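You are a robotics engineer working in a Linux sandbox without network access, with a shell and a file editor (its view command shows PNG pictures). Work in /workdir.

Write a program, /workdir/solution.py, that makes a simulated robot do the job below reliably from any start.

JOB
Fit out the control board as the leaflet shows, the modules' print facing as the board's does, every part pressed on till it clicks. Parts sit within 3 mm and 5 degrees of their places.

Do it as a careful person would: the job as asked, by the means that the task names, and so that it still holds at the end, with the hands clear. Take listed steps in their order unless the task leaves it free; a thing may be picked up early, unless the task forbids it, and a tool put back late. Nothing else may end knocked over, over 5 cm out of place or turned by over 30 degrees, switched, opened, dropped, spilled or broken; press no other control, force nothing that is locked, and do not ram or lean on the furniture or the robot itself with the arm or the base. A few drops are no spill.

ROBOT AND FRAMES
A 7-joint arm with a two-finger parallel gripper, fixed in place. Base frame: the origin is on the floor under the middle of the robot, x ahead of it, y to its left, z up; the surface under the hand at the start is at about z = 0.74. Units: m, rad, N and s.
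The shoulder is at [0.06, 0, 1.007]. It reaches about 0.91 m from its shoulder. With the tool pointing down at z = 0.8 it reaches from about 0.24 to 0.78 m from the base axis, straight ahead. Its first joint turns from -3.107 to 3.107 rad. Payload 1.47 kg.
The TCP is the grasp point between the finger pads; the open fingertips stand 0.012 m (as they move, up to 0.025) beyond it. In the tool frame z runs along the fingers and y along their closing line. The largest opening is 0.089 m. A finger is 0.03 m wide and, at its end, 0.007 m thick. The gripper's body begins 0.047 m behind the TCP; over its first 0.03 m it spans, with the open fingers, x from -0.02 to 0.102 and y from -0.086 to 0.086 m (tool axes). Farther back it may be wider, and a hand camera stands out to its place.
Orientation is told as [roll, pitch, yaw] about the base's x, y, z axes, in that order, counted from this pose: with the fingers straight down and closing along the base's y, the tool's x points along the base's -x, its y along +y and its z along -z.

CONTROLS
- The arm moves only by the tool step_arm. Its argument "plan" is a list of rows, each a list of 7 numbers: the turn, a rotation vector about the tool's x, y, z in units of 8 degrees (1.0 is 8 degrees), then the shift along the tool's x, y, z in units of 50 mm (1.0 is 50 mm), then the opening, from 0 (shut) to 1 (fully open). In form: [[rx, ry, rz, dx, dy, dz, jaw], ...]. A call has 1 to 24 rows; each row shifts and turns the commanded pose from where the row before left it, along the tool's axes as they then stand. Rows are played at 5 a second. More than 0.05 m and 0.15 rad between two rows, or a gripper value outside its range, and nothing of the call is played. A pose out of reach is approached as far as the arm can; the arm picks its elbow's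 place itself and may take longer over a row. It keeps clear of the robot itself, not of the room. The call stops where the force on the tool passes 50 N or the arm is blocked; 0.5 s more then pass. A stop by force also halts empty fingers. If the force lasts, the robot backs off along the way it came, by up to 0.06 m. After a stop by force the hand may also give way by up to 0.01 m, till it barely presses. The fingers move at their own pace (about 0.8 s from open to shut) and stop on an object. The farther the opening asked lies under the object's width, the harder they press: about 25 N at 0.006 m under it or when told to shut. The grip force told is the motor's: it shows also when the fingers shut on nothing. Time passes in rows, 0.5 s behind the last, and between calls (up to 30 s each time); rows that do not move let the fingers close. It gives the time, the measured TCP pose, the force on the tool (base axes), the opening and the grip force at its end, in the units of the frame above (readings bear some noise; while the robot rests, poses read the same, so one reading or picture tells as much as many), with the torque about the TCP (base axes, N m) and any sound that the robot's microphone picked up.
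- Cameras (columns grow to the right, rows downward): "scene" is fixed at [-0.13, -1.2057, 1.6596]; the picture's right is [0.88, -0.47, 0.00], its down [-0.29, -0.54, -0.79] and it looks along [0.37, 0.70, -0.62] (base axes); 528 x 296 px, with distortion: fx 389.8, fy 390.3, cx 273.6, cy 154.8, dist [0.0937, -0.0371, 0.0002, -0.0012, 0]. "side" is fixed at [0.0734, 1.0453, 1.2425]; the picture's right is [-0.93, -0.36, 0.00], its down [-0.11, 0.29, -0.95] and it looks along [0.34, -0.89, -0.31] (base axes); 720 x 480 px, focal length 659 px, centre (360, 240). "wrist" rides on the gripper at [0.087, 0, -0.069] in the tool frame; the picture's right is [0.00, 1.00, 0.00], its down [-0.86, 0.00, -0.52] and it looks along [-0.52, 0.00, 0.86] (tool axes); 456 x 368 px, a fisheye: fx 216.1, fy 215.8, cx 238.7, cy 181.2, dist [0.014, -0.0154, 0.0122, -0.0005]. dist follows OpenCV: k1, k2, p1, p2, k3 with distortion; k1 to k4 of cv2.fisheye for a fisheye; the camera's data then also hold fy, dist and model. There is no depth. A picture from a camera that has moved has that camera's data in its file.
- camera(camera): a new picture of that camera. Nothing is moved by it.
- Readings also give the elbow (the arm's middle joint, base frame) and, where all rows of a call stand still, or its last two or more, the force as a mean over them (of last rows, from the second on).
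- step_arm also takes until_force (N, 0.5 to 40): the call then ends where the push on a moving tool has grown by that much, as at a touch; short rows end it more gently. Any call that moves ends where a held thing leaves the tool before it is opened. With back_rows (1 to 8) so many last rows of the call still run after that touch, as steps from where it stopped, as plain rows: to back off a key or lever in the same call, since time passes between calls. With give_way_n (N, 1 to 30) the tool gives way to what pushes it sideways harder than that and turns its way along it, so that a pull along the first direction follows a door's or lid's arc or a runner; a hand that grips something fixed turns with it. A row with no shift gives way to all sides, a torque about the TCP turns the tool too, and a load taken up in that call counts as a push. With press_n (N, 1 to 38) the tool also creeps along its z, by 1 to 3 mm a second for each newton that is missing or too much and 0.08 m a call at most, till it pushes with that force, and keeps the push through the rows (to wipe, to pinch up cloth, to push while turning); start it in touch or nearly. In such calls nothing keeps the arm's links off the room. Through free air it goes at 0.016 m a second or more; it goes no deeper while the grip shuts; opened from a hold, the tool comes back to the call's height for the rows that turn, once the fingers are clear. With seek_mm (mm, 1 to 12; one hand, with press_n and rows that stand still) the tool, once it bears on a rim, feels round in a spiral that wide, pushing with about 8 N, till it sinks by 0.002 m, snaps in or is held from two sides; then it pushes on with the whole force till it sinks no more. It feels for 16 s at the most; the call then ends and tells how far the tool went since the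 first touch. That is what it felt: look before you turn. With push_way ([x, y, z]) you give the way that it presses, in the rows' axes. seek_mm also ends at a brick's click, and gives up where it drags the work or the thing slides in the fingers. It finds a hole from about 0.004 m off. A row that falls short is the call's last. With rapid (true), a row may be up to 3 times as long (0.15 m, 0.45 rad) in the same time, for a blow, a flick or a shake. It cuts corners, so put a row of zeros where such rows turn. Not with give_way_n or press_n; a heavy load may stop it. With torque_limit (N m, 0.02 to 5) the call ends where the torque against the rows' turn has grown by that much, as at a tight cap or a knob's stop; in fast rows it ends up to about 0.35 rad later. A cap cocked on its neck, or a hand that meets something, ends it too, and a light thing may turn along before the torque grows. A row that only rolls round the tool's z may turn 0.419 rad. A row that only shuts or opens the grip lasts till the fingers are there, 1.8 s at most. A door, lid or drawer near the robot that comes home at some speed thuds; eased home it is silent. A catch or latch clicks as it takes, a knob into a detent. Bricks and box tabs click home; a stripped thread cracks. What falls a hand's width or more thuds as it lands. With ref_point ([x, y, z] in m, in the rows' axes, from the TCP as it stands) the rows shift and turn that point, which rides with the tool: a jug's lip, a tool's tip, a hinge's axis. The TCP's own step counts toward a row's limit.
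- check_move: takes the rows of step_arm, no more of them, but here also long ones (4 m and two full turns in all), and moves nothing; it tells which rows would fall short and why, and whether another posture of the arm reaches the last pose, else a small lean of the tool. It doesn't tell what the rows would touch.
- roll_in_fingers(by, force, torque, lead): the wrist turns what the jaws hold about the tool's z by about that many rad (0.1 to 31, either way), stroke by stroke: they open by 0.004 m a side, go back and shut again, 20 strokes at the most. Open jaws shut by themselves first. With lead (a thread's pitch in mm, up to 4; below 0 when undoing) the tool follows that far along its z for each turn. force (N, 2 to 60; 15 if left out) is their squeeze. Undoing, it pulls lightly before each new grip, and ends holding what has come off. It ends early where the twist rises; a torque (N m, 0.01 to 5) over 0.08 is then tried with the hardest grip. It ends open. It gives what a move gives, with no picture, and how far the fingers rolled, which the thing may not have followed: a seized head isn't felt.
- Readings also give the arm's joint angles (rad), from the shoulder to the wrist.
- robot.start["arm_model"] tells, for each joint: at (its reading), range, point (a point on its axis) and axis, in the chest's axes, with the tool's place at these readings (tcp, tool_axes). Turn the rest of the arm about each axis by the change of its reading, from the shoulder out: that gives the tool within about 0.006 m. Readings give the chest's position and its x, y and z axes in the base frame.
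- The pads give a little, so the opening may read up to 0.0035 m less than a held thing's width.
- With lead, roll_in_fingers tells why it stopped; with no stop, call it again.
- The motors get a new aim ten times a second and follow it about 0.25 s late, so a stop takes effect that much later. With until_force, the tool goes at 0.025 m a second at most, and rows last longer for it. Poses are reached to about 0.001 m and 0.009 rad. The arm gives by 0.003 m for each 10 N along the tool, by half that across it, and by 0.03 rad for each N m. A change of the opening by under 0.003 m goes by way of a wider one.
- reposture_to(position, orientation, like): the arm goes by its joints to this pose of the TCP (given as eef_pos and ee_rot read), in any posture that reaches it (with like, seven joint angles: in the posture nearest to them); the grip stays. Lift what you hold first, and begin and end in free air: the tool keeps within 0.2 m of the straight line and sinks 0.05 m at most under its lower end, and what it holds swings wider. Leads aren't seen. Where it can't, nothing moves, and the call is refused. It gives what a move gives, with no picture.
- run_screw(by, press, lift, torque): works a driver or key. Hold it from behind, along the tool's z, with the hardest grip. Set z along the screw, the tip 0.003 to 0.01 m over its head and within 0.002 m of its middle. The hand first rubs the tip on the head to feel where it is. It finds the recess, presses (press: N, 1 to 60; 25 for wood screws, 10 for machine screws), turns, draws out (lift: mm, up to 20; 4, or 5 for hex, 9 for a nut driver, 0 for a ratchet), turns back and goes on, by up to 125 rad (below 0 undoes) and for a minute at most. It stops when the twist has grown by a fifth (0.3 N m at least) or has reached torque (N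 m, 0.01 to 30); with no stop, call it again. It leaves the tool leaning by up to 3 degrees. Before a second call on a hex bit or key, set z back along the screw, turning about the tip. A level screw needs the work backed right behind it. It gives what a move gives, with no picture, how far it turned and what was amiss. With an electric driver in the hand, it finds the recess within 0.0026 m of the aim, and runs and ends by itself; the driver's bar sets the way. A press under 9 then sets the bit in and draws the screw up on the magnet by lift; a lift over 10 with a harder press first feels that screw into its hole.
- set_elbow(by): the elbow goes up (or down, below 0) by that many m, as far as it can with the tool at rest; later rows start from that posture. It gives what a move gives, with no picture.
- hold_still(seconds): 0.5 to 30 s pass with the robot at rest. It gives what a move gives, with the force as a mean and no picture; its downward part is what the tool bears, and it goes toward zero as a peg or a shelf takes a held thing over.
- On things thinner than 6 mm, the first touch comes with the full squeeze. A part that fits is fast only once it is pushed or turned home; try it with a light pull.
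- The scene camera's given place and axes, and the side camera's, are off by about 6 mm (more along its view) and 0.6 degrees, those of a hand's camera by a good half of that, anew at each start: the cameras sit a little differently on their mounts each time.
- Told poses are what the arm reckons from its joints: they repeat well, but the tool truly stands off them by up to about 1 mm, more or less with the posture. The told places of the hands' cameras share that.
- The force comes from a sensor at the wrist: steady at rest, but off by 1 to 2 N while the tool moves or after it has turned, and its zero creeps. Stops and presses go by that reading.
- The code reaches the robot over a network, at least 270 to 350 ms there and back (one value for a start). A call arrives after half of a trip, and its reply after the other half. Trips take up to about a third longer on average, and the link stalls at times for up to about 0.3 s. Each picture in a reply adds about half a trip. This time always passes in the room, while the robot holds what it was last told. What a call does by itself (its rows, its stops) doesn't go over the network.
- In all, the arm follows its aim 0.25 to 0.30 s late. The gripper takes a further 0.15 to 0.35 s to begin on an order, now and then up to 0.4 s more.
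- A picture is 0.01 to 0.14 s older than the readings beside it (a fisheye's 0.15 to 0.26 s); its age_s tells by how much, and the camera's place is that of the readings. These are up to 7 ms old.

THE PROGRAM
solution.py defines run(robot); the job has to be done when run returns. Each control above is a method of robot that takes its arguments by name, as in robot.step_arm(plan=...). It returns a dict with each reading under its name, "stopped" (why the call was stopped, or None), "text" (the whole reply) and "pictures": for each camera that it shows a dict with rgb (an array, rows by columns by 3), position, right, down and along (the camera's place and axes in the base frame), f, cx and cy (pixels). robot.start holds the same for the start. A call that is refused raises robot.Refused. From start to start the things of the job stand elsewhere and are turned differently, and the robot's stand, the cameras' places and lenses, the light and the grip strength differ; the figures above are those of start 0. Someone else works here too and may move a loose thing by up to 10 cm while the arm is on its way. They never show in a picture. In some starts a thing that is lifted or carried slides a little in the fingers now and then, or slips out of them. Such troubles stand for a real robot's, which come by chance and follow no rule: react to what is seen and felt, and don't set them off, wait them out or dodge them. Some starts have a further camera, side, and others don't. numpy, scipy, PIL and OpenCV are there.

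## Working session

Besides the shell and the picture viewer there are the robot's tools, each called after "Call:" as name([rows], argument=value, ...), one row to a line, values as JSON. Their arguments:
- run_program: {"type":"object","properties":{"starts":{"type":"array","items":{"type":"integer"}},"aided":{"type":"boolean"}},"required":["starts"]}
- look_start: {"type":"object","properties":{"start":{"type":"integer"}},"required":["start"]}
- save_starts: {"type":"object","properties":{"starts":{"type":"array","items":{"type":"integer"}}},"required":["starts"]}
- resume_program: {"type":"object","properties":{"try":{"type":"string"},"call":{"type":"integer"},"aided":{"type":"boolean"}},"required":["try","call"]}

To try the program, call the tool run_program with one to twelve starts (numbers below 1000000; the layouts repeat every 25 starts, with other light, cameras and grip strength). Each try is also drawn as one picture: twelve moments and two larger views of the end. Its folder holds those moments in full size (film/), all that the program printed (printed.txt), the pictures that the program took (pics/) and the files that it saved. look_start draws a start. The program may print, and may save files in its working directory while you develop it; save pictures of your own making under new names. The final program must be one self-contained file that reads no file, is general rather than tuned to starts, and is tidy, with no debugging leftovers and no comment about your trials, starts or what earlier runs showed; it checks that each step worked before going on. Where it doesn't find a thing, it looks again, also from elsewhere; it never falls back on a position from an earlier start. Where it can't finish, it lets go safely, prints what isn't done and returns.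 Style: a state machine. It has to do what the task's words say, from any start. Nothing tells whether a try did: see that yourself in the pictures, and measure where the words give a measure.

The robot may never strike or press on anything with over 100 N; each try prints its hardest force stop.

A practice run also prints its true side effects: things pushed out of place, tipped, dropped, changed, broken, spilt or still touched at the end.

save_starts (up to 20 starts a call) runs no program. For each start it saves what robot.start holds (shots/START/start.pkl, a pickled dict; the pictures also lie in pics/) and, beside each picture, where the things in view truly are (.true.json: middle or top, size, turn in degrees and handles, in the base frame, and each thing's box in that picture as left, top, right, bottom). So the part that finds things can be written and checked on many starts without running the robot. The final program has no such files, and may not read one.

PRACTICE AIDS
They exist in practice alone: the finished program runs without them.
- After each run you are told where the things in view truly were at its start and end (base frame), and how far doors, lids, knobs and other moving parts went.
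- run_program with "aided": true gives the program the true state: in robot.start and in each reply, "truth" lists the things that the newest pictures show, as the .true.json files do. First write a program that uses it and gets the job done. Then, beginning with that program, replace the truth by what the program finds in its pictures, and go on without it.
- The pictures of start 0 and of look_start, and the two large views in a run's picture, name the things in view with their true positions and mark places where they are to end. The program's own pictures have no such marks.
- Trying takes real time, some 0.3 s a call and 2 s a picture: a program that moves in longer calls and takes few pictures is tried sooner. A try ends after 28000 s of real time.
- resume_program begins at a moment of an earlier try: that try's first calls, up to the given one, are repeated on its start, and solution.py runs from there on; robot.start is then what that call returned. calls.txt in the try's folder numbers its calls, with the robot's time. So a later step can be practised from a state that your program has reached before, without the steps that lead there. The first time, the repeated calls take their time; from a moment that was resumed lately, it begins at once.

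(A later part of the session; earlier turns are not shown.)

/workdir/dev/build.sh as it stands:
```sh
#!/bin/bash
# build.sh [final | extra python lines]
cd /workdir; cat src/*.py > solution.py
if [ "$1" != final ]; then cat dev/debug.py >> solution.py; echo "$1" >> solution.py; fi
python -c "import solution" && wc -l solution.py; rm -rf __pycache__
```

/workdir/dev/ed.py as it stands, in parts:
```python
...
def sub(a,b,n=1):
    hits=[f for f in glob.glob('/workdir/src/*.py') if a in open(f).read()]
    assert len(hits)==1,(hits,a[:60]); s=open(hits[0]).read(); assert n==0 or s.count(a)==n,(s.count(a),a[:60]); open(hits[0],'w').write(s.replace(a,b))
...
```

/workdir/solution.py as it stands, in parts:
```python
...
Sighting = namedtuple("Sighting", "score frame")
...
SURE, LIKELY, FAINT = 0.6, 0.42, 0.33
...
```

```bash
cd /workdir; cat src/f_find.py src/d_parts.py
```

```text
# --------------------------------------------------------------------------- finding things

Sighting = namedtuple("Sighting", "score frame")
UNSEEN = Sighting(0.0, None)
SURE, LIKELY, FAINT = 0.6, 0.42, 0.3
CELL = 0.004
ON_LEVEL = freedom((5, 5, 0), (0, 0, 10))
ANY_WAY = freedom((5, 5, 5), (10, 10, 10))
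FACES = (EZ, EX, EY, -EX, -EY, -EZ)


def best_of(sightings):
    return max(sightings, key=lambda sighting: sighting.score, default=UNSEEN)


def patch(floor, middle, radius):
    """The part of a grid round a point."""
    rows, columns = np.nonzero(np.linalg.norm((floor - middle)[..., :2], axis=2) < radius)
    return floor[rows.min():rows.max() + 1, columns.min():columns.max() + 1] if len(rows) else floor


def best_views(views, point, screens=Boxes(), count=4):
    return sorted((view for view in views if view.sees(point[None], screens)[0]),
                  key=lambda view: np.linalg.norm(view.eye - point))[:count]


class Finder:
    """Looks for things in a set of views, past what is known to stand there."""

    def __init__(self, views, palette, screens=Boxes()):
        self.views, self.palette, self.screens = views, palette, screens

    @cached_property
    def backdrops(self):
        return [view.silhouettes(self.screens.grown(MM)) for view in self.views]

    def about(self, point, count=4):
        screens = self.screens.near(point, 0.15)
        return Finder(best_views(self.views, point, screens, count), self.palette, screens)

    def rate(self, shape, frame, offsets=np.zeros((1, 3))):
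        """How well edges and colours in the pictures suit the shape, at each offset from a pose (1 at best)."""
        sums, counts = np.zeros((3, len(offsets))), np.full((3, 1), 5.0)
        thin = slice(None, None, 1 if len(offsets) == 1 else 2)
        for view in self.views:
            eye = apply(inv(frame), view.eye)
            points, _, normals, printed = trace(shape, frame, view, self.screens)
            points, (x, y) = points[~printed][thin], normals[~printed][thin].T
            grain = sample(view.grain, view.project(points + offsets[:, None]))
            sums[0] += grain[..., 0] @ (x * x - y * y) + grain[..., 1] @ (2 * x * y)
            counts[0] += len(points)
            points, normals, paints, square = shape.surface(eye)
            points, lit = apply(frame, points), normals @ frame[2, :3] > 0.4
            square = square * view.sees(points, self.screens)
            pixels = view.project(points + offsets[:, None])
            for paint, up in set(zip(paints, lit)):
                pick = (paints == paint) & (lit == up)
                sums[1] += self.palette.suits(view, pixels[:, pick], paint, up) @ square[pick]
            counts[1] += square.sum()
            points = apply(frame, shape.surround(eye)[thin])
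            pixels = view.project(points[view.sees(points, self.screens)] + offsets[:, None])
            sums[2] += self.palette.suits(view, pixels, shape.body.paint).sum(1)
            sums[2] += self.palette.suits(view, pixels, shape.body.paint, False).sum(1) / 2
            counts[2] += pixels.shape[1]
        edges, inside, outside = sums / counts
        return np.sqrt(np.maximum(edges + 0.1, 0.01) * np.maximum(inside - 0.4 * outside, 0.01))

    def judge(self, shape, frame):
        """Score of a pose; nothing can stand inside another thing."""
        fits = shape.boxes.at(frame).gap(self.screens) > -0.005 and apply(frame, shape.corners)[:, 2].min() > BENCH_Z - 0.005
        return Sighting(float(self.rate(shape, frame)[0]) if fits else 0.0, frame)

    def search(self, shape, frames, offsets=np.zeros((1, 3)), keep=1):
        """The best few of some poses, each moved to its best offset."""
        scores = np.array([self.rate(shape, frame, offsets) for frame in frames])
        return [shifted(frames[k], offsets[scores[k].argmax()]) for k in np.argsort(-scores.max(1))[:keep]]

    def refine(self, shape, frame, moves=ON_LEVEL):
        """Fit a pose to the edges and tell which way round the part stands."""
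        frame = fit(shape, frame, self.views, moves, self.screens, radii=(2.5, 2, 1.4, 1))[0]
        return best_of(self.judge(shape, frame @ turn) for turn in (np.eye(4), HALF_TURN))

    def confirm(self, shape, frame):
        """The pose of a resting part made exact, or None if the part does not show there."""
        seen = fit(shape, frame, self.views, freedom((1, 1, 0), (0, 0, 2)), self.screens)[0]
        distance, angle = apart(frame, seen)
        score, reverse = (self.rate(shape, seen @ turn)[0] for turn in (np.eye(4), HALF_TURN))
        return seen if score > max(FAINT, reverse - 0.07) and distance < 0.004 and angle < 8 * DEG else None

    def heat(self, points, looks, damping=0.0):
        """How much all views agree that one of some (paint, lit) pairs shows at each point."""
        flat = points.reshape(-1, 3)
        total, weight = np.zeros(len(flat)), np.full(len(flat), 0.15)
        for view, backdrop in zip(self.views, self.backdrops):
            trust = np.minimum(1, (0.3 / np.linalg.norm(flat - view.eye, axis=1)) ** 3)
            near = trust > 0.1
            pixels = view.project(flat[near])
            trust = trust[near] * sample(view.open, pixels, smooth=cv2.INTER_NEAREST)
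            total[near] += trust * sample(self.palette.stands_out(view, looks, backdrop, damping), pixels)
            weight[near] += trust
        return (total / weight).reshape(points.shape[:-1]) ** 2

    def hot_spots(self, points, looks, size, count, depth=0.0, cell=CELL):
        """Where on a grid a patch of some size has these looks, with nothing known at a depth under it."""
        heat = self.heat(points, looks, 0.3 if depth else 0.7)
        warm = heat > 0.03
        warm[warm] = ~self.screens.grown(0.003).hide(points[warm] - depth * EZ, 100 * EZ)
        heat = ndimage.gaussian_filter(heat * warm, 0.5 * size / cell)
        peaks = (heat == ndimage.maximum_filter(heat, round(0.028 / cell))) & (heat > max(0.06, 0.3 * heat.max()))
        spots = points[peaks][np.argsort(-heat[peaks])]
        return list(itertools.islice((spot for spot in spots if len(best_views(self.views, spot)) > 1), count))

    def on_bench(self, shape, up, floor, count=3):
        """Sightings of a shape that rests with its direction `up` upward somewhere on a level grid."""
        mark = shape.telltale if up is EZ else shape.body
        crown = mark.middle + up * 0.8 * mark.half
        height = apply(shape.resting(up, np.zeros(3)), crown)[2]
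        size = mark.half[up == 0]
        sightings = []
        for spot in self.hot_spots(floor + height * EZ, [(mark.paint, True)], np.mean(size), count, height):
            frames = [shape.resting(up, spot, yaw) for yaw in np.arange(0, 360, 15) * DEG]
            frames = [shifted(frame, spot - apply(frame, crown)) for frame in frames]
            offsets = disc(0.005 + 0.45 * np.linalg.norm(size), 0.003)
            sightings += [self.about(spot).refine(shape, frame)
                          for frame in self.about(spot, 3).search(shape, frames, offsets, keep=3)]
        return sightings

    def settle(self, shape, frame):
        """Let a rough pose tilt and rise as the pictures ask."""
        for angle in np.array([15, 10, 6]) * DEG:
            twists = np.r_[np.zeros((1, 6)), np.eye(6)[3:] * angle, -np.eye(6)[3:] * angle]
            frames = [twisted(frame, twist, apply(frame, shape.middle)) for twist in twists]
            frame = self.search(shape, frames, ball(0.0045, 0.002))[0]
        return self.refine(shape, frame, ANY_WAY)

    def tumbled(self, shape, floor, count=2):
        """Sightings of a shape that lies any way, also on or against other things, over a level grid."""
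        space = floor[::2, ::2, None] + np.arange(min(shape.half), 0.09 + min(shape.half), 2 * CELL)[:, None] * EZ
        looks = [(shape.body.paint, lit) for lit in (True, False)]
        ups = [unit(np.array(up, float)) for up in itertools.product((-1, 0, 1), repeat=3) if any(up)]
        sightings = []
        for spot in self.hot_spots(space, looks, np.mean(shape.half), count, cell=2 * CELL):
            frames = [shape.resting(up, spot, yaw) for up in ups if tuple(up[:2]) >= (0, 0)
                      for yaw in np.arange(0, 360, 22.5) * DEG]
            frames = [shifted(frame, spot - apply(frame, shape.body.middle)) for frame in frames]
            close = self.about(spot + 0.005 * EZ, 3)
            step = 0.002 + 0.06 * max(shape.half)
            sightings += [close.settle(shape, frame) for frame in close.search(shape, frames, ball(3 * step, step), keep=6)]
        return sightings

    def anywhere(self, shape, floor):
        """The best sighting of a shape in any pose; one that rests flat on the bench is preferred."""
        flat = best_of(sighting for up in FACES for sighting in self.on_bench(shape, up, floor))
        loose = best_of(self.tumbled(shape, floor))
        return loose if loose.score > flat.score + 0.06 else flat

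    def in_hand(self, shape, frame, tool):
        """Sighting of a held part that is expected at a pose but may have slid between the pads, mostly downward."""
        middle = apply(frame, shape.middle)

        def doubt(offsets, angle):
            drop = np.maximum(-offsets[..., 2:], 0)
            return 12 * np.linalg.norm(offsets + drop * EZ, axis=-1) + 2 * drop[..., 0] + 0.35 * abs(angle)

        def fitted(start, shift, turn):
            moves = freedom((shift + 0.7, 0.3, shift), (0.2, turn, 0.2), tool[:3, :3])
            end = fit(shape, start, self.views, moves, self.screens, radii=(2.5, 2, 1.4, 1))[0]
            return Sighting(self.rate(shape, end)[0] - doubt(apply(end, shape.middle) - middle, apart(frame, end)[1]), end)

        offsets, starts = disc(0.018, 0.001)[:, :2] @ tool[:3, [0, 2]].T, []
        for angle in np.arange(-30, 31, 3) * DEG:
            turned = twisted(frame, np.r_[0, 0, 0, tool[:3, 1] * angle], middle)
            near = offsets[doubt(offsets, angle) < 0.25]
            scores = self.rate(shape, turned, near) - doubt(near, angle)
            starts.append(Sighting(scores.max(), shifted(turned, near[scores.argmax()])))
        steady = fitted(frame, 0.3, 0.3)
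        slid = best_of(fitted(start.frame, 1.0, 1.5) for start in sorted(starts, key=lambda start: -start.score)[:3])
        return slid if slid.score > steady.score + 0.04 else steady

    def bench(self):
        """A grid over the bench top, NaN beyond its edges, and some spots on it that lie well within them."""
        floor = lattice(np.arange(-0.3, 1.1, CELL), np.arange(-1.0, 1.0, CELL), BENCH_Z)
        green = ndimage.binary_opening(self.heat(floor, [("bench", True)]) > 0.35, iterations=6)
        outside = np.ones(green.shape, np.uint8)
        cv2.fillConvexPoly(outside, cv2.convexHull(np.argwhere(green)[:, ::-1].astype(np.int32)), 0)
        inner = floor[::5, ::5][ndimage.distance_transform_edt(1 - outside)[::5, ::5] * CELL > 0.07]
        floor[ndimage.distance_transform_edt(outside) * CELL > 0.03] = np.nan
        return floor, inner

    def leaflet(self, board):
        """Pose of the leaflet's sheet, which leans behind the board."""
        frames = [board @ pose([0, 0.25, 0], rot(EZ * yaw)) @ LEAFLET_LEAN for yaw in np.arange(-24, 25, 4) * DEG]
        frame = self.search(LEAFLET, frames, disc(0.2, 0.015))[0]
        for slides in ([0.0], np.arange(-0.2, 0.2, 0.01)):
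            frame = self.search(LEAFLET, [frame @ pose(slide * EX) for slide in slides])[0]
            frame = fit(LEAFLET, frame, self.views, freedom((20, 20, 0), (0, 0, 5)), radii=(10, 8, 6, 4, 3, 2))[0]
        return self.judge(LEAFLET, frame)

    def strip(self, floor):
        sightings = []
        for spot in self.hot_spots(floor + STRIP.middle, [("pink", True)], 0.1, 1):
            frames = [STRIP.resting(EZ, spot - STRIP.middle, yaw) for yaw in np.arange(0, 180, 5) * DEG]
            frame = self.about(spot).search(STRIP, frames, disc(0.06, 0.006))[0]
            sightings.append(self.refine(STRIP, fit(STRIP, frame, self.views, ON_LEVEL, radii=(6, 4))[0]))
        return best_of(sightings)


def read_palette(views, board):
    """The palette under the present light, from the board's plate and the bench round it."""
    plate = lattice(np.arange(-0.14, 0.14, 0.005), [-0.108, -0.02, 0.02], 0.012).reshape(-1, 3)
    ring = lattice(np.arange(-0.3, 0.3, 0.008), np.arange(-0.15, 0.15, 0.008)).reshape(-1, 3)
    places = apply(board, plate), apply(board, ring[BOARD.boxes.distances(ring).min(1) > 0.015])
    return Palette(*[np.median(np.concatenate([sample(view.rgb, view.project(points[view.sees(points)]))
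                                               for view in views]), 0) for points in places])


def lip_points(side):
    """Points across the middle of a module's lip at one end, from a little under it to a little over it."""
    return lattice(np.arange(-7, 8) * MM, np.arange(-2, 5.1, 0.5) * MM, side * 0.0234)[..., [0, 2, 1]]


def notch_contrast(view, frame, side):
    """How much the middle of a module's lip differs in colour from the lip on both sides of it."""
    tones = np.log(sample(view.rgb, view.project(apply(frame, lip_points(side)))) + 15)
    tones = ndimage.uniform_filter1d(tones, 4, axis=1)
    left, right = (tones[5:10].mean(0) - stub.mean(0) for stub in (tones[:3], tones[-3:]))
    return math.sqrt(max(0.0, np.sum(left * right, 1).max()))


# --------------------------------------------------------------------------- the kit, as the leaflet shows it

def module(paint, width, height, *details, bevel=0.3, telltale=0):
    """A rail module: a body on two lips, of which the far one is notched for the board's key peg."""
    stub = width / 2 - 4.5
    return Shape(block(paint, width, 50, 5.5, height, bevel=bevel), block(paint, width - 1, 4.4, 0, 5.5, y=-21.2),
                 *[block(paint, stub, 4.4, 0, 5.5, x=side * (4 + stub / 2), y=21.2) for side in (-1, 1)], *details,
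                 telltale=telltale)


def terminal(paint):
    return module(paint, 18, 31, block(paint, 18, 24, 31, 43.1, bevel=1), block("white", 14, 8, 43.8), bevel=1.2)


def io_module(paint):
    return module(paint, 30, 57.1, block("any", 10, 31.3, 57.1, x=4.3))


def relay_base(paint):
    return module(paint, 32, 27, *[block("any", 3.6, 21.3, 27, x=x) for x in (-7, 7)])


BREAKER = module("white", 36, 48.7, block("white", 36, 28, 48.7, 62.7, bevel=1.2),
                 block("black", 29.6, 6.8, 62.7, 69.3, y=-7.4, bevel=1), bevel=1.2)
SUPPLY = module("metal", 46, 71.1, block("label", 43.6, 32, 71.5), block("lettering", 36, 5.6, 71.5, y=10.7),
                block("lettering", 22, 4.8, 71.5, x=7, y=-10.6), bevel=1.2, telltale=4)
LOGIC = module("grey", 70, 61, block("any", 7.3, 14.3, 61, x=23), block("slate", 42, 8.8, 61.3, x=-11, y=11.2),
               block("white", 27.8, 8.7, 61.3, x=-16.7, y=-10.4))
FUSE_BASE = module("brown", 20, 31, block("any", 9.3, 25.3, 31))
BUTTONS = module("green", 66, 27, block("circuit", 62.7, 45, 28), block("black", 58, 10.6, 27, 38, y=16.6, bevel=1),
                 *[block("black", 15.4, 15.4, 27, 33.8, x=x, y=-4.8) for x in (-15.2, 15.2)],
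                 block("green", 11.6, 11.6, 31, 40.4, x=-15.2, y=-4.8, bevel=3),
                 block("red", 11.6, 11.6, 31, 40.4, x=15.2, y=-4.8, bevel=3), bevel=1.2, telltale=-1)
PLUG = Shape(block("green", 14, 35, 6.8, 24.7, bevel=1), block("green", 8.8, 30, 0, 6.8))
MEMORY = Shape(block("purple", 10, 20, 6.8, 30.7, bevel=2), block("metal", 6, 13.4, 0, 6.8), pitch=0.002)
RELAY = Shape(block("amber", 23.2, 29, 10.7, 40.7, bevel=1.8), block("black", 24, 29.8, 6.8, 10.7, bevel=0.5),
              *[block("any", 2, 20, 0, 6.8, x=x) for x in (-7, 7)], block("any", 7.4, 7.4, 41.1))
FUSE = Shape(block("black", 14, 30, 6.8, 26.7, bevel=1.2), block("black", 8, 24, 0, 6.8), block("grey", 4, 20, 27))

Item = namedtuple("Item", "name shape host place")
KIT = (Item("circuit breaker", BREAKER, None, (-104, 56, 14)),
       Item("power supply", SUPPLY, None, (-55, 56, 14)),
       Item("logic controller", LOGIC, None, (11, 56, 14)),
       Item("input module", io_module("teal"), None, (69, 56, 14)),
       Item("output module", io_module("orange"), None, (107, 56, 14)),
       Item("red terminal", terminal("red"), None, (-117, -56, 14)),
       Item("blue terminal", terminal("blue"), None, (-91, -56, 14)),
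       Item("yellow terminal", terminal("yellow"), None, (-65, -56, 14)),
       Item("fuse base", FUSE_BASE, None, (-38, -56, 14)),
       Item("black relay base", relay_base("black"), None, (-4, -56, 14)),
       Item("cream relay base", relay_base("cream"), None, (36, -56, 14)),
       Item("button board", BUTTONS, None, (93, -56, 14)),
       Item("input plug", PLUG, "input module", (4.3, 0, 50.3)),
       Item("output plug", PLUG, "output module", (4.3, 0, 50.3)),
       Item("memory module", MEMORY, "logic controller", (23, 0, 54.3)),
       Item("relay K1", RELAY, "black relay base", (0, 0, 20.3)),
       Item("relay K2", RELAY, "cream relay base", (0, 0, 20.3)),
       Item("fuse", FUSE, "fuse base", (0, 0, 24.3)))
ITEMS = {item.name: item for item in KIT}
KEYED_ONLY = [item for item in KIT if item.name.endswith(("terminal", "base"))]

BOARD = Shape(block("plate", 320, 230, 0, 12, bevel=1.3), block("any", 280, 18, 12, 21.8, bevel=0.6),
              *[block("any", 284, 35, 12, 19.4, y=y) for y in (-56, 56)],
              *[block("line", 2 * item.shape.half[0] / MM, 56, 12, x=item.place[0], y=item.place[1])
                for item in KIT if not item.host], pitch=0.005)
STRIP = Shape(block("pink", 264, 50, 0, 14), pitch=0.006)
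LEAFLET = Shape(block("paper", 420, 2, 6, 305), pitch=0.015)
LEAFLET_LEAN = pose(axes=rot(-EX * 30 * DEG))
LEAFLET_STAND = Boxes([pose([0, 0.07, 0.153])], [[0.212, 0.072, 0.155]])
```

```bash
cd /workdir; cat src/b_view.py src/c_shape.py src/e_fit.py; cat dev/lib.py dev/t_hold.py dev/ed.py
```

```text
# --------------------------------------------------------------------------- pictures

CAMERA_MOUNT = pose([0.0871, 0.0, -0.0685], rot(-EY * 31.15 * DEG) @ rot(EZ * 90 * DEG))


def sample(image, pixels, outside=0.0, smooth=cv2.INTER_LINEAR):
    """Values of an image at an array of pixel positions."""
    flat = np.asarray(pixels, np.float32).reshape(-1, 2)
    padded = np.zeros((len(flat) // 256 + 1, 256, 2), np.float32)
    padded.reshape(-1, 2)[:len(flat)] = flat
    out = cv2.remap(image, padded, None, smooth, borderMode=cv2.BORDER_CONSTANT, borderValue=(outside,) * 4)
    return out.reshape((-1,) + image.shape[2:])[:len(flat)].reshape(np.shape(pixels)[:-1] + image.shape[2:])


def lattice(xs, ys, z=0.0):
    """Points on a level grid, indexed by x and y."""
    return np.stack(np.broadcast_arrays(np.asarray(xs)[:, None], np.asarray(ys)[None], z), -1)


class View:
    """One picture with its camera; `opening` is the gripper's for a picture from the hand."""

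    def __init__(self, picture, opening=None, correction=np.eye(4)):
        axes = np.array([picture["right"], picture["down"], picture["along"]], float).T
        self.told = pose(picture["position"], Rotation.from_matrix(axes).as_matrix())
        self.frame = self.told @ correction
        self.focal = np.array([picture["f"], picture.get("fy", picture["f"])])
        self.centre = np.array([picture["cx"], picture["cy"]])
        self.dist = [float(k) for k in picture.get("dist", np.zeros(5))]
        self.fisheye = picture.get("model") == "fisheye"
        self.rgb = np.asarray(picture["rgb"], np.float32)
        self.field = self.open = np.zeros(self.rgb.shape[:2], np.uint8)
        self.field[3:-3, 3:-3] = 1
        self.hues = None
        self.shaded = False
        if opening is not None:
            self.mask_hand(opening)

    @property
    def eye(self):
        return self.frame[:3, 3]

    @property
    def tool(self):
        return self.told @ inv(CAMERA_MOUNT)

    @cached_property
    def grain(self):
        """At each pixel the doubled direction across an edge; its length nears 1 on a clear edge."""
        tone = cv2.GaussianBlur(np.log(self.rgb + (10 if self.shaded else 25)), (0, 0), 0.7)
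        dx, dy = (cv2.Sobel(tone, cv2.CV_32F, *order, scale=1 / 8) for order in ((1, 0), (0, 1)))
        xx, yy, xy = (dx * dx).mean(2), (dy * dy).mean(2), (dx * dy).mean(2)
        nearby = cv2.GaussianBlur(xx + yy, (0, 0), 1.5)
        return np.dstack([xx - yy, 2 * xy]) / (0.8 * (xx + yy) + 0.3 * nearby + 0.03 ** 2)[..., None]

    def mask_hand(self, opening):
        """Leave out the lens's black rim, the gripper's body and the fingers."""
        rows, columns = np.indices(self.field.shape)
        across, down = (columns - self.centre[0]) / self.focal[0], (rows - self.centre[1]) / self.focal[1]
        self.field[(np.hypot(across, down) > 1.11) | (down > 0.60)] = 0
        self.open = self.field * (self.silhouettes(fingers(opening).grown(MM).at(self.tool)) == 0)

    def with_fingers(self):
        """The same view with the fingers left in, to see a thing in the shade between them."""
        view = copy.copy(self)
        view.open, view.shaded = self.field, True
        vars(view).pop("grain", None)
        return view

    def silhouettes(self, boxes):
        """For each pixel the number of the highest box that covers it, counted from 1."""
        numbers = np.zeros(self.field.shape, np.uint8)
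        for k in np.argsort(boxes.frames[:, 2, 3]):
            outline = self.project(apply(boxes.frames[k], WIRE_CUBE * boxes.halves[k]))
            cv2.fillConvexPoly(numbers, cv2.convexHull(outline.round().astype(np.int32)), int(k) + 1)
        return numbers

    def project(self, points):
        local = (np.asarray(points) - self.eye) @ self.frame[:3, :3]
        k = self.dist
        side = np.maximum(np.hypot(local[..., 0], local[..., 1]), 1e-9)
        if self.fisheye:
            angle = np.minimum(np.arctan2(side, local[..., 2]), 1.6)
            s = angle * angle
            radius = angle * (1 + s * (k[0] + s * (k[1] + s * (k[2] + s * k[3]))))
        else:
            slope = np.minimum(side / np.maximum(local[..., 2], 1e-9), 1.5)
            s = slope * slope
            radius = slope * (1 + s * (k[0] + s * (k[1] + s * k[4])))
        return local[..., :2] * (radius / side)[..., None] * self.focal + self.centre

    def sees(self, points, screens=Boxes()):
        """Which points are in the picture and not behind one of the boxes."""
        seen = sample(self.open, self.project(points), smooth=cv2.INTER_NEAREST) > 0
        seen[seen] = ~screens.hide(points[seen], self.eye)
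        return seen


PAINTS = {"plate": (193, 205, 190), "paper": (180, 183, 162), "pink": (215, 150, 150), "white": (200, 213, 205),
          "grey": (152, 163, 147), "metal": (145, 155, 144), "black": (56, 63, 57), "label": (48, 84, 128),
          "slate": (105, 128, 130), "teal": (34, 138, 135), "orange": (205, 112, 38), "red": (180, 54, 45),
          "blue": (48, 82, 152), "yellow": (205, 188, 58), "amber": (225, 198, 60), "brown": (113, 89, 66),
          "cream": (228, 230, 180), "green": (80, 175, 106), "circuit": (24, 68, 40), "purple": (124, 94, 163)}


class Palette:
    """Tells how well the colour of a pixel suits a paint, under the light that the board's plate shows."""

    STEP = np.array([0.04, 0.04, 0.12])
    LOW = np.array([-1.8, -1.8, 2.4])
    SIZE = (86, 72, 30)

    def __init__(self, plate, bench):
        self.gain = PAINTS["plate"] / plate
        self.bench = bench * self.gain
        self.chance = np.random.default_rng(0).normal(size=(5, 20000, 3))
        level, shade = self.chance[:2, :, :1]
        self.ground = self.density(self.bench * np.exp(0.2 * level - 0.45 * np.maximum(shade - 0.6, 0)), 0.008)
        self.tables = {}

    def cells(self, rgb):
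        tone = np.log(np.maximum(rgb, 0) + 12)
        place = np.stack([tone[..., 0] - tone[..., 1], tone[..., 2] - tone[..., 1], tone.mean(-1)], -1)
        return np.ravel_multi_index(np.moveaxis(((place - self.LOW) / self.STEP).astype(int), -1, 0), self.SIZE, "clip")

    def density(self, colours, cast):
        colours = np.minimum(colours * (1 + cast * self.chance[3]) + 1.2 * self.chance[4], 255 * self.gain)
        counts = np.bincount(self.cells(colours), minlength=math.prod(self.SIZE)) / len(colours)
        return ndimage.gaussian_filter(counts.reshape(self.SIZE), 0.4 + 20 * cast).ravel()

    def table(self, paint, lit):
        """Faces that look up are lit and may glare; the others are dim and take on the bench's colour."""
        if (paint, lit) not in self.tables:
            level, gloss, bounce = self.chance[:3, :, :1]
            if paint == "bench":
                likely, other = self.ground, 2e-4
            elif lit:
                colours = (PAINTS[paint] * np.exp(0.17 * level - 0.04)) ** 2.2 + (30 * np.exp(gloss)) ** 2.2
                likely, other = self.density(colours ** (1 / 2.2), 0.02), self.ground + 6e-5
            else:
                tint = (self.bench / self.bench[1]) ** np.clip(0.45 - 0.25 * level + 0.25 * bounce, 0, 1.5)
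                colours = PAINTS[paint] * np.exp(0.38 * level - 0.88) * tint + 3 * gloss - 1
                likely, other = self.density(colours, 0.035), self.ground + 3e-5
            self.tables[paint, lit] = (likely / (likely + other)).astype(np.float32)
        return self.tables[paint, lit]

    def hues(self, view):
        if view.hues is None:
            view.hues = self.cells(cv2.GaussianBlur(view.rgb, (0, 0), 0.7) * self.gain).astype(np.float32)
        return view.hues

    def suits(self, view, pixels, paint, lit=True):
        """From 0 to 1 for each pixel."""
        table = np.maximum(self.table(paint, True), self.table(paint, False)) if view.shaded else self.table(paint, lit)
        return table[sample(self.hues(view), pixels, smooth=cv2.INTER_NEAREST).astype(int)]

    def stands_out(self, view, looks, backdrop, damping):
        """Image of how well one of some (paint, lit) pairs suits, damped on backdrops that have that colour anyway."""
        suits = np.max([self.table(*look) for look in looks], 0)[self.hues(view).astype(int)]
        usual = np.bincount(backdrop.ravel(), (suits * view.open).ravel()) / (
            np.bincount(backdrop.ravel(), view.open.ravel()) + 1)
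        return suits * np.r_[1, 1 - damping * np.minimum(2.5 * usual[1:], 1)].astype(np.float32)[backdrop]


# --------------------------------------------------------------------------- shapes

Block = namedtuple("Block", "paint middle half bevel")


def block(paint, width, depth, low, high=None, x=0.0, y=0.0, bevel=0.0):
    """A painted box, in mm; without a top it is a flat patch of print or the mouth of a socket."""
    high = low if high is None else high
    return Block(paint, np.array([x, y, (low + high) / 2]) * MM, np.array([width, depth, high - low]) / 2 * MM,
                 bevel * MM)


def spread(half, pitch):
    """Evenly spaced places between -half and half."""
    count = max(1, round(2 * half / pitch))
    return (2 * np.arange(count) + 1 - count) * half / count


class Shape:
    """A thing made of blocks, with sample points on its edges and faces.

    Its origin is the middle of its foot, its first block is its body, and `telltale` is the block whose colour
    shows best from above."""

    def __init__(self, *blocks, pitch=0.003, telltale=0):
        self.blocks, self.body, self.telltale = blocks, blocks[0], blocks[telltale]
        solid = [b for b in blocks if b.half[2] > 0]
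        patches = [b for b in blocks if b.half[2] == 0]
        self.boxes = Boxes([pose(b.middle) for b in solid], [b.half for b in solid])
        self.core, self.hull = self.boxes.grown(-0.15 * MM), self.boxes.grown(0.7 * pitch)
        self.corners = self.boxes.corners()
        low, high = self.corners.min(0), self.corners.max(0)
        self.middle, self.half = (low + high) / 2, (high - low) / 2
        edges, faces = [], []
        for b in blocks:
            flat = b.half[2] == 0
            for along, u, v in ((EX, EY, EZ), (EY, EX, EZ), (EZ, EX, EY)):
                for n1, n2 in itertools.product((u, -u), (v,) if flat else (v, -v)):
                    edges += [(b.middle + b.half * (n1 + n2) + s * along, along, n1, n2, b.bevel, b.paint == "line")
                              for s in spread(b.half @ along - b.bevel, pitch) if b.half @ along > 0]
                for normal in (along, -along):
                    faces += [(b.middle + b.half * normal + s * u + t * v, normal, b)
                              for s in spread(b.half @ u, 2 * pitch) for t in spread(b.half @ v, 2 * pitch)
                              if b.paint in PAINTS and (normal[2] > 0 or not flat)]
        faces = [(point, normal, b.paint) for point, normal, b in faces if not any(
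            np.all(np.abs(point - o.middle) < o.half + 1.1 * MM) for o in patches if o.half[0] < b.half[0])]
        self.edges = [np.array(column) for column in zip(*edges)]
        self.faces = [np.array(column) for column in zip(*faces)]
        self.halo = self.edges[0] + 1.3 * pitch * (self.edges[2] + self.edges[3])

    def outline(self, eye):
        """Edge points seen from a place in the shape's frame, their directions, and which are printed lines."""
        seen = ~self.core.hide(self.edges[0], eye)
        points, along, n1, n2, bevel, printed = (column[seen] for column in self.edges)
        a, b = (np.sum((eye - points) * n, 1, keepdims=True) for n in (n1, n2))
        bulge = np.where(a * b > 0, (n1 + n2) / math.sqrt(2), (abs(b) * n1 + abs(a) * n2) / (np.hypot(a, b) + 1e-9))
        return points + bevel[:, None] * (bulge - n1 - n2), along, printed

    def surface(self, eye):
        """Face points seen from a place in the shape's frame, their normals, paints, and how squarely they show."""
        points, normals, paints = self.faces
        square = np.sum((eye - points) * normals, 1) / np.linalg.norm(eye - points, axis=1)
        seen = square > 0.15
        seen[seen] = ~self.core.hide(points[seen], eye)
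        return points[seen], normals[seen], paints[seen], square[seen]

    def surround(self, eye):
        """Points that show just outside the shape."""
        return self.halo[~self.hull.hide(eye + 3 * (self.halo - eye), eye)]

    def resting(self, up, spot, yaw=0.0):
        """Pose of the shape with its direction `up` upward and its middle over a spot on a level surface."""
        level = unit(EY - up * up[1]) if abs(up[1]) < 0.9 else unit(EX - up * up[0])
        axes = rot(EZ * yaw) @ np.array([cross(level, up), level, up])
        return pose(spot + EZ * np.max((self.middle - self.corners) @ up) - axes @ self.middle, axes)


# --------------------------------------------------------------------------- fitting shapes to edges

def trace(shape, frame, view, screens):
    """The edge points of a shape that a view shows, with their pixels and normals in the picture."""
    points, along, printed = shape.outline(apply(inv(frame), view.eye))
    points = apply(frame, points)
    pixels = view.project(points)
    tangents = view.project(points + along @ frame[:3, :3].T * MM) - pixels
    length = np.linalg.norm(tangents, axis=1)
    scale = view.focal[0] * MM / np.linalg.norm(points - view.eye, axis=1)
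    keep = view.sees(points, screens) & (length > 0.3 * scale)
    return points[keep], pixels[keep], tangents[keep, ::-1] * (1, -1) / length[keep, None], printed[keep]


def nearest_edges(view, pixels, normals, printed, radius):
    """Distance along each normal to the likeliest edge or dark line, and how clear that is (0 to 1)."""
    steps = np.arange(-round(4 * radius) - 4, round(4 * radius) + 5) * 0.5
    spots = pixels[:, None] + steps[:, None] * normals[:, None]
    aside = (normals[:, ::-1] * (1, -1))[:, None]
    profile = sum(sample(view.rgb, spots + k * aside, smooth=cv2.INTER_CUBIC) for k in (-1.2, 0, 1.2)) / 3
    grey = profile.mean(2)
    rise = np.linalg.norm(profile[:, 4:-2] + profile[:, 5:-1] - profile[:, 2:-4] - profile[:, 1:-5], axis=2) / 3
    trough = grey[:, 6:] + grey[:, :-6] - 2 * grey[:, 3:-3]
    response = np.where(printed[:, None], np.maximum(trough, 0), rise)
    before, here, after = response[:, :-2], response[:, 1:-1], response[:, 2:]
    faint = (2.5 if view.shaded else 5) + 0.06 * grey[:, 4:-4]
    clarity = here ** 2 / (here ** 2 + faint ** 2) * (here >= before) * (here > after)
    clarity *= sample(view.open, spots[:, 4:-4], smooth=cv2.INTER_NEAREST)
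    pick = np.arange(len(pixels)), np.argmax(clarity * here ** 0.25 * np.exp(-0.5 * (steps[4:-4] / radius) ** 2), 1)
    fine = 0.25 * (after[pick] - before[pick]) / np.maximum(2 * here[pick] - before[pick] - after[pick], 1e-6)
    return steps[4:-4][pick[1]] + np.clip(fine, -0.25, 0.25), clarity[pick]


def freedom(shift, turn, axes=np.eye(3)):
    """How far a pose may be off, in mm along and in degrees about the given axes, as rows of twists."""
    return np.kron(np.eye(2), axes.T) * np.r_[np.multiply(shift, MM), np.multiply(turn, DEG)][:, None]


def twisted(frame, twist, centre):
    turn = rot(twist[3:])
    return pose(centre + twist[:3] - turn @ centre, turn) @ frame


def fit(shape, start, views, moves, screens=Boxes(), radii=(3, 2, 2, 1.4, 1, 1), mount=np.zeros((0, 6))):
    """Move a shape until its edges lie on those in the pictures. Gives its pose and the share of edges found.

    With `mount`, the camera's seat on the hand is solved for as well and the views are corrected."""
    centre, count = apply(start, shape.middle), len(moves)
    state, frame, found = np.zeros(count + len(mount)), start, 0.0
    for radius in radii:
        slopes, offsets, clarities = [np.zeros((0, len(state)))], [np.zeros(0)], [np.zeros(0)]
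        for view in views:
            points, pixels, normals, printed = trace(shape, frame, view, screens)
            offset, clarity = nearest_edges(view, pixels, normals, printed, radius)
            pull = np.stack([np.sum((view.project(points + axis * 1e-5) - pixels) * normals, 1) * 1e5
                             for axis in np.eye(3)], 1)
            axes = view.frame[:3, :3]
            slopes.append(np.c_[np.c_[pull, np.cross(points - apply(frame, shape.middle), pull)] @ moves.T,
                                -np.c_[pull @ axes, np.cross(points - view.eye, pull) @ axes] @ mount.T])
            offsets.append(offset)
            clarities.append(clarity)
        slope, offset, clarity = (np.concatenate(column) for column in (slopes, offsets, clarities))
        change = np.zeros(len(state))
        for _ in range(4):
            miss = offset - slope @ change
            weight = clarity / (1 + (miss / (0.7 * radius)) ** 2) ** 2
            change = np.linalg.solve(slope.T @ (slope * weight[:, None]) + np.eye(len(state)),
                                     slope.T @ (weight * offset) - state)
        state += change
        found = float(clarity @ np.exp(-0.5 * (miss / 0.7) ** 2) / (len(miss) + 5))
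        frame = twisted(start, state[:count] @ moves, centre)
        if len(mount):
            for view in views:
                view.frame = view.told @ twisted(np.eye(4), state[count:] @ mount, np.zeros(3))
    return frame, found


def calibrate(board, views):
    """The board's pose, the share of its edges found, and the correction for the camera's seat on the hand."""
    for view in views:
        view.frame = view.told
    board, found = fit(BOARD, board, views, freedom((20, 20, 0.2), (0.05, 0.05, 5)), radii=(3, 3, 2, 2, 1.4, 1, 1),
                       mount=freedom((3, 3, 7), (0.4, 0.4, 0.4)))
    return board, found, inv(views[0].told) @ views[0].frame


def disc(radius, step):
    """Level offsets within a radius."""
    span = np.arange(-(radius // step), radius // step + 1) * step
    offsets = lattice(span, span).reshape(-1, 3)
    return offsets[np.linalg.norm(offsets, axis=1) <= radius]


def ball(radius, step):
    offsets = np.concatenate([disc(radius, step) + k * step * EZ for k in np.arange(-(radius // step), radius // step + 1)])
    return offsets[np.linalg.norm(offsets, axis=1) <= radius]


def sight_board(view, cell=0.005):
    """Rough pose of the board in one picture, and how well it matches (1 at best)."""
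    xs, ys = np.arange(-0.3, 1.1, cell), np.arange(-1.0, 1.0, cell)
    plan = np.log(sample(view.rgb[..., 0], view.project(lattice(xs, ys, BENCH_Z + 0.014))) + 30)
    span = np.arange(-40, 41) * cell
    best = (0.0, None)
    for yaw in np.arange(-90, 90, 3) * DEG:
        x, y, _ = np.abs(lattice(span, span) @ rot(EZ * yaw)).transpose(2, 0, 1)
        pattern = ((x < 0.16) & (y < 0.115)) - 1.3 * ((x < 0.143) & (np.abs(y - 0.056) < 0.0175))
        match = cv2.matchTemplate(plan, pattern.astype(np.float32), cv2.TM_CCOEFF_NORMED)
        i, j = np.unravel_index(match.argmax(), match.shape)
        if match[i, j] > best[0]:
            best = (float(match[i, j]), pose([xs[i + 40], ys[j + 40], BENCH_Z], rot(EZ * yaw)))
    match, board = best
    if board is not None and board[:3, 1] @ (board[:3, 3] - SHOULDER) < 0:
        board = board @ pose(axes=rot(EZ * math.pi))
    return match, board
import glob,sys,time,os
for f in sorted(glob.glob('/workdir/src/*.py')): exec(compile(open(f).read(),f,'exec'))
sys.path.insert(0,'/workdir/dev')
from geo import save,grid,truth,pickle
np.set_printoptions(suppress=True,precision=2,linewidth=200)
def crop(view,centre,w,n=340,pts=(),gamma=.7,cols=((255,0,255),(0,255,255),(255,255,0))):
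    d=unit(centre-view.eye); ex=unit(np.cross(d,-view.frame[:3,1])); ex=-ex if ex@view.frame[:3,0]<0 else ex; ey=np.cross(d,ex)
    s=(np.arange(n)+.5)/n*w-w/2
    im=sample(view.rgb,view.project(centre+s[None,:,None]*ex+s[:,None,None]*ey),smooth=cv2.INTER_CUBIC)
    im=np.ascontiguousarray((255*(np.clip(im,0,255)/255)**gamma).astype(np.uint8))
    for P,c in zip(pts,cols):
        r=P-view.eye; Q=r*(np.linalg.norm(centre-view.eye)/(r@d))[:,None]
        for u,v in zip((Q@ex+w/2)/w*n-.5,(Q@ey+w/2)/w*n-.5):
            if 0<=u<n and 0<=v<n: cv2.circle(im,(int(round(u)),int(round(v))),1,c,-1)
    return im
def over(view,pts,k=2,cols=((255,0,255),(0,255,255),(255,255,0))):
    im=cv2.resize(view.rgb*(0.7+0.3*view.open[...,None])+25*(1-view.open[...,None])*np.array([0,0,1.]),None,fx=k,fy=k,interpolation=cv2.INTER_CUBIC); im=np.clip(im,0,255).astype(np.uint8)
    for i,P in enumerate(pts):
        for u,v in (view.project(P)+.5)*k-.5:
            if 0<=u<im.shape[1]-1 and 0<=v<im.shape[0]-1: im[int(round(v)),int(round(u))]=cols[i%len(cols)]
    return im
def six(T): return np.r_[T[:3,3]/MM,rotvec(T)/DEG]
SURV={int(f.split('start')[1].split('/')[0]):f for f in glob.glob('/workdir/runs/00[789]_*/log.pkl')}
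def survey(st):
    B,C,Fs=pickle.load(open('/workdir/dev/cal.pkl','rb'))[st]
    V=[View(e['pic'],e['width'],C) for e in pickle.load(open(SURV[st],'rb'))]
    P=apply(B,lattice(np.arange(-.14,.14,.005),[-.108,-.02,.02],.012).reshape(-1,3))
    Q=lattice(np.arange(-.3,.3,.008),np.arange(-.15,.15,.008)).reshape(-1,3); Q=apply(B,Q[(abs(Q[:,0])>.175)|(abs(Q[:,1])>.13)])
    w,b=[np.median(np.concatenate([sample(v.rgb,v.project(X[v.sees(X)])) for v in V]),0) for X in (P,Q)]
    return V,B,Fs,Palette(w,b)
class Run:
    def __init__(s,name):
        s.name=name; s.C,s.S=pickle.load(open(glob.glob('/workdir/runs/%s/calls.pkl'%name)[0],'rb'))
    def snap(s,i): return s.S[max(k for k in s.S if k<i)]
    def after(s,i): return s.S[min([k for k in s.S if k>=i] or [max(s.S)])]
    def width(s,i): return next(s.C[k][2]['width'] for k in range(i,-1,-1) if isinstance(s.C[k][2],dict) and 'width' in s.C[k][2])
    def view(s,i): return View(s.C[i][2]['pictures']['wrist'],s.width(i),s.S[max(s.S)]['C'])
    def pics(s): return [i for i,c in enumerate(s.C) if c[0]=='camera' and c[1]['camera']=='wrist']
    @cached_property
    def pal(s): return Palette(*s.S[max(s.S)]['pal'])
    def room(s,i):
        d=s.snap(i); r=Room(); r.board,r.strip,r.leaflet=d['board'],d['strip'],d['leaflet']; r.loose={ITEMS[k]:v for k,v in d['loose'].items()}; r.mounted=[ITEMS[k] for k in d['mounted']]
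        r.bare=apply(r.board,lattice(np.arange(-.55,.55,.02),np.arange(-.14,.3,.02))).reshape(-1,3)
        r.floor=lattice(np.arange(-0.3, 1.1, CELL), np.arange(-1.0, 1.0, CELL), BENCH_Z); q=apply(inv(r.board),r.floor); r.floor[(abs(q[...,0])>.68)|(q[...,1]<-.24)]=np.nan
        return r
exec(open('/workdir/dev/lib.py').read())
import re
for name in sys.argv[1:]:
  r=Run(name)
  for l in open(glob.glob(f'../runs/{name}/log.txt')[0]):
    m=re.match(r'\s+#(\d+) hold',l)
    if not m: continue
    i=int(m[1]); v=r.view(i); d=r.snap(i); it=ITEMS[d['move'][0]]; F=v.tool@d['held']; t=time.time()
    scr=fingers(d['move'][3]+.002).at(v.tool)+r.room(i).things().near(v.tool[:3,3],.12).grown(MM)
    g=Finder([v.with_fingers()],r.pal,scr).in_hand(it.shape,F,v.tool)
    print(i,it.name,'%.2f %.1fs'%(g.score,time.time()-t),np.round(six(inv(F)@g.frame),1))
import glob
def sub(a,b,n=1):
    hits=[f for f in glob.glob('/workdir/src/*.py') if a in open(f).read()]
    assert len(hits)==1,(hits,a[:60]); s=open(hits[0]).read(); assert n==0 or s.count(a)==n,(s.count(a),a[:60]); open(hits[0],'w').write(s.replace(a,b))
def span(a,z,b):
    hits=[f for f in glob.glob('/workdir/src/*.py') if a in open(f).read()]
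    assert len(hits)==1,(hits,a[:60]); s=open(hits[0]).read(); assert s.count(a)==1,a; i=s.index(a); j=s.index(z,i+1) if z else len(s); open(hits[0],'w').write(s[:i]+b+s[j:])
```

```bash
cd /workdir/dev; python - <<'E'
from ed import *
sub("return slid if slid.score > steady.score + 0.04 else steady","if slid.score > max(steady.score + 0.04, FAINT):\n            return slid\n        return steady if steady.score > FAINT else Sighting(steady.score, frame)")
E
./build.sh "LIMIT=1500"
```

```text
1681 solution.py
```

Call:
run_program(starts=[17,1,10,14], aided=true)

```text
start 17: the program ran to its end; ended at 1009 s after 472 calls; force stops 0; side effects: none; picture: runs/012_start17/film.png
truly, at the start (base frame, m): circuit breaker middle [0.423, 0.2, 0.775], turned -174.0 degrees; power supply middle [0.532, -0.345, 0.776], turned -3.0 degrees; logic controller middle [0.296, -0.355, 0.771], turned -65.0 degrees; input module middle [0.525, -0.515, 0.769], turned 167.0 degrees; output module middle [0.62, -0.353, 0.769], turned 157.0 degrees; terminal block middle [0.334, 0.081, 0.762], turned 109.0 degrees; terminal block middle [0.464, -0.35, 0.762], turned 61.0 degrees; terminal block middle [0.314, -0.094, 0.762], turned -150.0 degrees; fuse base middle [0.717, 0.194, 0.756], turned 158.0 degrees; relay base middle [0.418, 0.039, 0.754], turned 126.0 degrees; relay base middle [0.484, 0.264, 0.754], turned 99.0 degrees; button board middle [0.434, -0.523, 0.76], turned -158.0 degrees; terminal plug middle [0.668, 0.13, 0.752], turned -126.0 degrees; terminal plug middle [0.469, 0.134, 0.752], turned 106.0 degrees; memory module middle [0.31, 0.176, 0.755], turned -153.0 degrees; relay middle [0.488, 0.084, 0.76], turned 103.0 degrees
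truly, at the end (base frame, m): circuit breaker middle [0.506, -0.046, 0.789], turned -90.0 degrees; power supply middle [0.506, -0.096, 0.79], turned -90.0 degrees; logic controller middle [0.506, -0.162, 0.785], turned -90.0 degrees; input module middle [0.506, -0.22, 0.783], turned -90.0 degrees; output module middle [0.506, -0.258, 0.783], turned -90.0 degrees; terminal block middle [0.394, -0.033, 0.776], turned -90.0 degrees; terminal block middle [0.394, -0.059, 0.776], turned -90.0 degrees; terminal block middle [0.394, -0.085, 0.776], turned -90.0 degrees; fuse base middle [0.394, -0.112, 0.77], turned -90.0 degrees; relay base middle [0.394, -0.147, 0.768], turned -90.0 degrees; relay base middle [0.394, -0.186, 0.768], turned -90.0 degrees; button board middle [0.394, -0.244, 0.774], turned -90.0 degrees; terminal plug middle [0.506, -0.262, 0.817], turned -90.0 degrees; terminal plug middle [0.507, -0.224, 0.817], turned 91.0 degrees; memory module middle [0.507, -0.185, 0.824], turned -90.0 degrees; relay middle [0.395, -0.148, 0.795], turned -90.0 degrees
Not done: the fuse is not mounted; the arm had no free way.
mounted 17 clock 1008.7 real 1306 {'SURVEY': 2, 'APPROACH': 23, 'SEARCH': 3, 'RETRY': 5, 'SET_DOWN': 3}

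start 1: the program ran to its end; ended at 78 s after 39 calls; force stops 0; side effects: none; picture: runs/012_start1/film.png
truly, at the start (base frame, m): circuit breaker middle [0.512, 0.661, 0.775], turned 95.0 degrees; power supply middle [0.769, 0.158, 0.776], turned 40.0 degrees; logic controller middle [0.741, -0.194, 0.771], turned 132.0 degrees; input module middle [0.658, -0.164, 0.769], turned 133.0 degrees; output module middle [0.361, 0.117, 0.769], turned -99.0 degrees; terminal block middle [0.53, 0.387, 0.762], turned 27.0 degrees; terminal block middle [0.653, 0.005, 0.762], turned -32.0 degrees; terminal block middle [0.469, 0.038, 0.762], turned -71.0 degrees; fuse base middle [0.453, 0.519, 0.756], turned -144.0 degrees; relay base middle [0.293, 0.324, 0.754], turned -154.0 degrees; relay base middle [0.36, 0.273, 0.754], turned 119.0 degrees; button board middle [0.556, -0.088, 0.76], turned -43.0 degrees; terminal plug middle [0.23, 0.455, 0.752], turned -101.0 degrees; terminal plug middle [0.722, 0.196, 0.752], turned 21.0 degrees; memory module middle [0.094, 0.445, 0.755], turned 24.0 degrees; relay middle [0.207, 0.649, 0.76], turned 2.0 degrees
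truly, at the end (base frame, m): circuit breaker middle [0.473, 0.658, 0.775], turned 95.0 degrees; power supply middle [0.769, 0.158, 0.776], turned 40.0 degrees; logic controller middle [0.741, -0.194, 0.771], turned 132.0 degrees; input module middle [0.658, -0.164, 0.769], turned 133.0 degrees; output module middle [0.361, 0.117, 0.769], turned -99.0 degrees; terminal block middle [0.53, 0.387, 0.762], turned 27.0 degrees; terminal block middle [0.653, 0.005, 0.762], turned -32.0 degrees; terminal block middle [0.469, 0.038, 0.762], turned -71.0 degrees; fuse base middle [0.453, 0.519, 0.756], turned -144.0 degrees; relay base middle [0.293, 0.324, 0.754], turned -154.0 degrees; relay base middle [0.36, 0.273, 0.754], turned 119.0 degrees; button board middle [0.556, -0.088, 0.76], turned -43.0 degrees; terminal plug middle [0.23, 0.455, 0.752], turned -101.0 degrees; terminal plug middle [0.722, 0.196, 0.752], turned 21.0 degrees; memory module middle [0.094, 0.445, 0.755], turned 24.0 degrees; relay middle [0.207, 0.649, 0.76], turned 2.0 degrees
Not done: the circuit breaker is not mounted; the arm had no free way.
Not done: the power supply is not mounted; the arm had no free way.
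Not done: the logic controller is not mounted; the arm had no free way.
Not done: the input module is not mounted; the arm had no free way.
Not done: the output module is not mounted; the arm had no free way.
Not done: the red terminal is not mounted; the arm had no free way.
Not done: the blue terminal is not mounted; the arm had no free way.
Not done: the yellow terminal is not mounted; the arm had no free way.
Not done: the fuse base is not mounted; the arm had no free way.
Not done: the black relay base is not mounted; the arm had no free way.
Not done: the cream relay base is not mounted; the arm had no free way.
Not done: the button board is not mounted; the arm had no free way.
Not done: the input plug is not mounted; the arm had no free way.
Not done: the output plug is not mounted; the arm had no free way.
Not done: the memory module is not mounted; the arm had no free way.
Not done: the relay K1 is not mounted; the arm had no free way.
Not done: the relay K2 is not mounted; the arm had no free way.
Not done: the fuse is not mounted; the arm had no free way.
mounted 0 clock 77.9 real 109 {'SURVEY': 1, 'APPROACH': 1}

start 10: the program ran to its end; ended at 846 s after 401 calls; force stops 0; side effects: none; picture: runs/012_start10/film.png
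truly, at the start (base frame, m): circuit breaker middle [0.41, 0.408, 0.775], turned 28.0 degrees; power supply middle [0.333, -0.197, 0.776], turned -97.0 degrees; logic controller middle [0.497, -0.329, 0.771], turned -21.0 degrees; input module middle [0.421, -0.152, 0.769], turned 138.0 degrees; output module middle [0.71, -0.174, 0.769], turned 15.0 degrees; terminal block middle [0.625, 0.152, 0.762], turned 178.0 degrees; terminal block middle [0.618, -0.151, 0.762], turned 146.0 degrees; terminal block middle [0.315, 0.213, 0.762], turned 49.0 degrees; fuse base middle [0.376, 0.286, 0.756], turned -143.0 degrees; relay base middle [0.334, 0.549, 0.754], turned -15.0 degrees; relay base middle [0.502, 0.633, 0.754], turned 151.0 degrees; button board middle [0.313, -0.039, 0.76], turned 179.0 degrees; terminal plug middle [0.475, 0.419, 0.752], turned -47.0 degrees; terminal plug middle [0.498, 0.335, 0.752], turned 3.0 degrees; memory module middle [0.434, 0.482, 0.755], turned -178.0 degrees; relay middle [0.699, 0.473, 0.76], turned -40.0 degrees
truly, at the end (base frame, m): circuit breaker middle [0.556, 0.204, 0.789], turned -90.0 degrees; power supply middle [0.556, 0.155, 0.79], turned -90.0 degrees; logic controller middle [0.556, 0.089, 0.785], turned -90.0 degrees; input module middle [0.556, 0.031, 0.783], turned -90.0 degrees; output module middle [0.556, -0.008, 0.783], turned -90.0 degrees; terminal block middle [0.444, 0.217, 0.776], turned -91.0 degrees; terminal block middle [0.444, 0.191, 0.776], turned -90.0 degrees; terminal block middle [0.444, 0.165, 0.776], turned -91.0 degrees; fuse base middle [0.444, 0.138, 0.77], turned -90.0 degrees; relay base middle [0.444, 0.104, 0.768], turned -90.0 degrees; relay base middle [0.444, 0.063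, 0.768], turned -90.0 degrees; button board middle [0.444, 0.007, 0.774], turned -90.0 degrees; terminal plug middle [0.557, -0.012, 0.817], turned 90.0 degrees; terminal plug middle [0.556, 0.027, 0.817], turned -91.0 degrees; memory module middle [0.557, 0.066, 0.824], turned -90.0 degrees; relay middle [0.445, 0.105, 0.795], turned 90.0 degrees
mounted 18 clock 846.0 real 1135 {'SURVEY': 1, 'APPROACH': 23, 'SEARCH': 3, 'SET_DOWN': 2}

start 14: the program ran to its end; ended at 856 s after 393 calls; force stops 0; side effects: none; picture: runs/012_start14/film.png
truly, at the start (base frame, m): circuit breaker middle [0.242, 0.315, 0.775], turned -102.0 degrees; power supply middle [0.582, 0.427, 0.776], turned 21.0 degrees; logic controller middle [0.711, -0.132, 0.771], turned -72.0 degrees; input module middle [0.81, 0.006, 0.769], turned 100.0 degrees; output module middle [0.595, -0.038, 0.769], turned -130.0 degrees; terminal block middle [0.255, 0.422, 0.762], turned 117.0 degrees; terminal block middle [0.546, 0.045, 0.762], turned -154.0 degrees; terminal block middle [0.308, 0.383, 0.762], turned 151.0 degrees; fuse base middle [0.476, 0.643, 0.756], turned -84.0 degrees; relay base middle [0.122, 0.466, 0.754], turned -8.0 degrees; relay base middle [0.335, 0.24, 0.754], turned -42.0 degrees; button board middle [0.73, 0.09, 0.76], turned -122.0 degrees; terminal plug middle [0.14, 0.551, 0.752], turned -137.0 degrees; terminal plug middle [0.486, 0.442, 0.752], turned -44.0 degrees; memory module middle [0.325, 0.673, 0.755], turned 1.0 degrees; relay middle [0.421, 0.431, 0.76], turned 28.0 degrees
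truly, at the end (base frame, m): circuit breaker middle [0.496, 0.361, 0.789], turned -45.0 degrees; power supply middle [0.531, 0.326, 0.79], turned -45.0 degrees; logic controller middle [0.578, 0.279, 0.785], turned -45.0 degrees; input module middle [0.619, 0.238, 0.783], turned -45.0 degrees; output module middle [0.646, 0.211, 0.783], turned -45.0 degrees; terminal block middle [0.408, 0.291, 0.776], turned -45.0 degrees; terminal block middle [0.426, 0.272, 0.776], turned -46.0 degrees; terminal block middle [0.445, 0.254, 0.776], turned -45.0 degrees; fuse base middle [0.464, 0.235, 0.77], turned -45.0 degrees; relay base middle [0.488, 0.21, 0.768], turned -45.0 degrees; relay base middle [0.516, 0.182, 0.768], turned -45.0 degrees; button board middle [0.557, 0.142, 0.774], turned -45.0 degrees; terminal plug middle [0.623, 0.235, 0.817], turned 135.0 degrees; terminal plug middle [0.649, 0.208, 0.817], turned -45.0 degrees; memory module middle [0.595, 0.264, 0.824], turned 135.0 degrees; relay middle [0.517, 0.183, 0.795], turned 135.0 degrees
mounted 18 clock 856.2 real 1164 {'SURVEY': 1, 'APPROACH': 21, 'SET_DOWN': 3, 'RETRY': 2}
```

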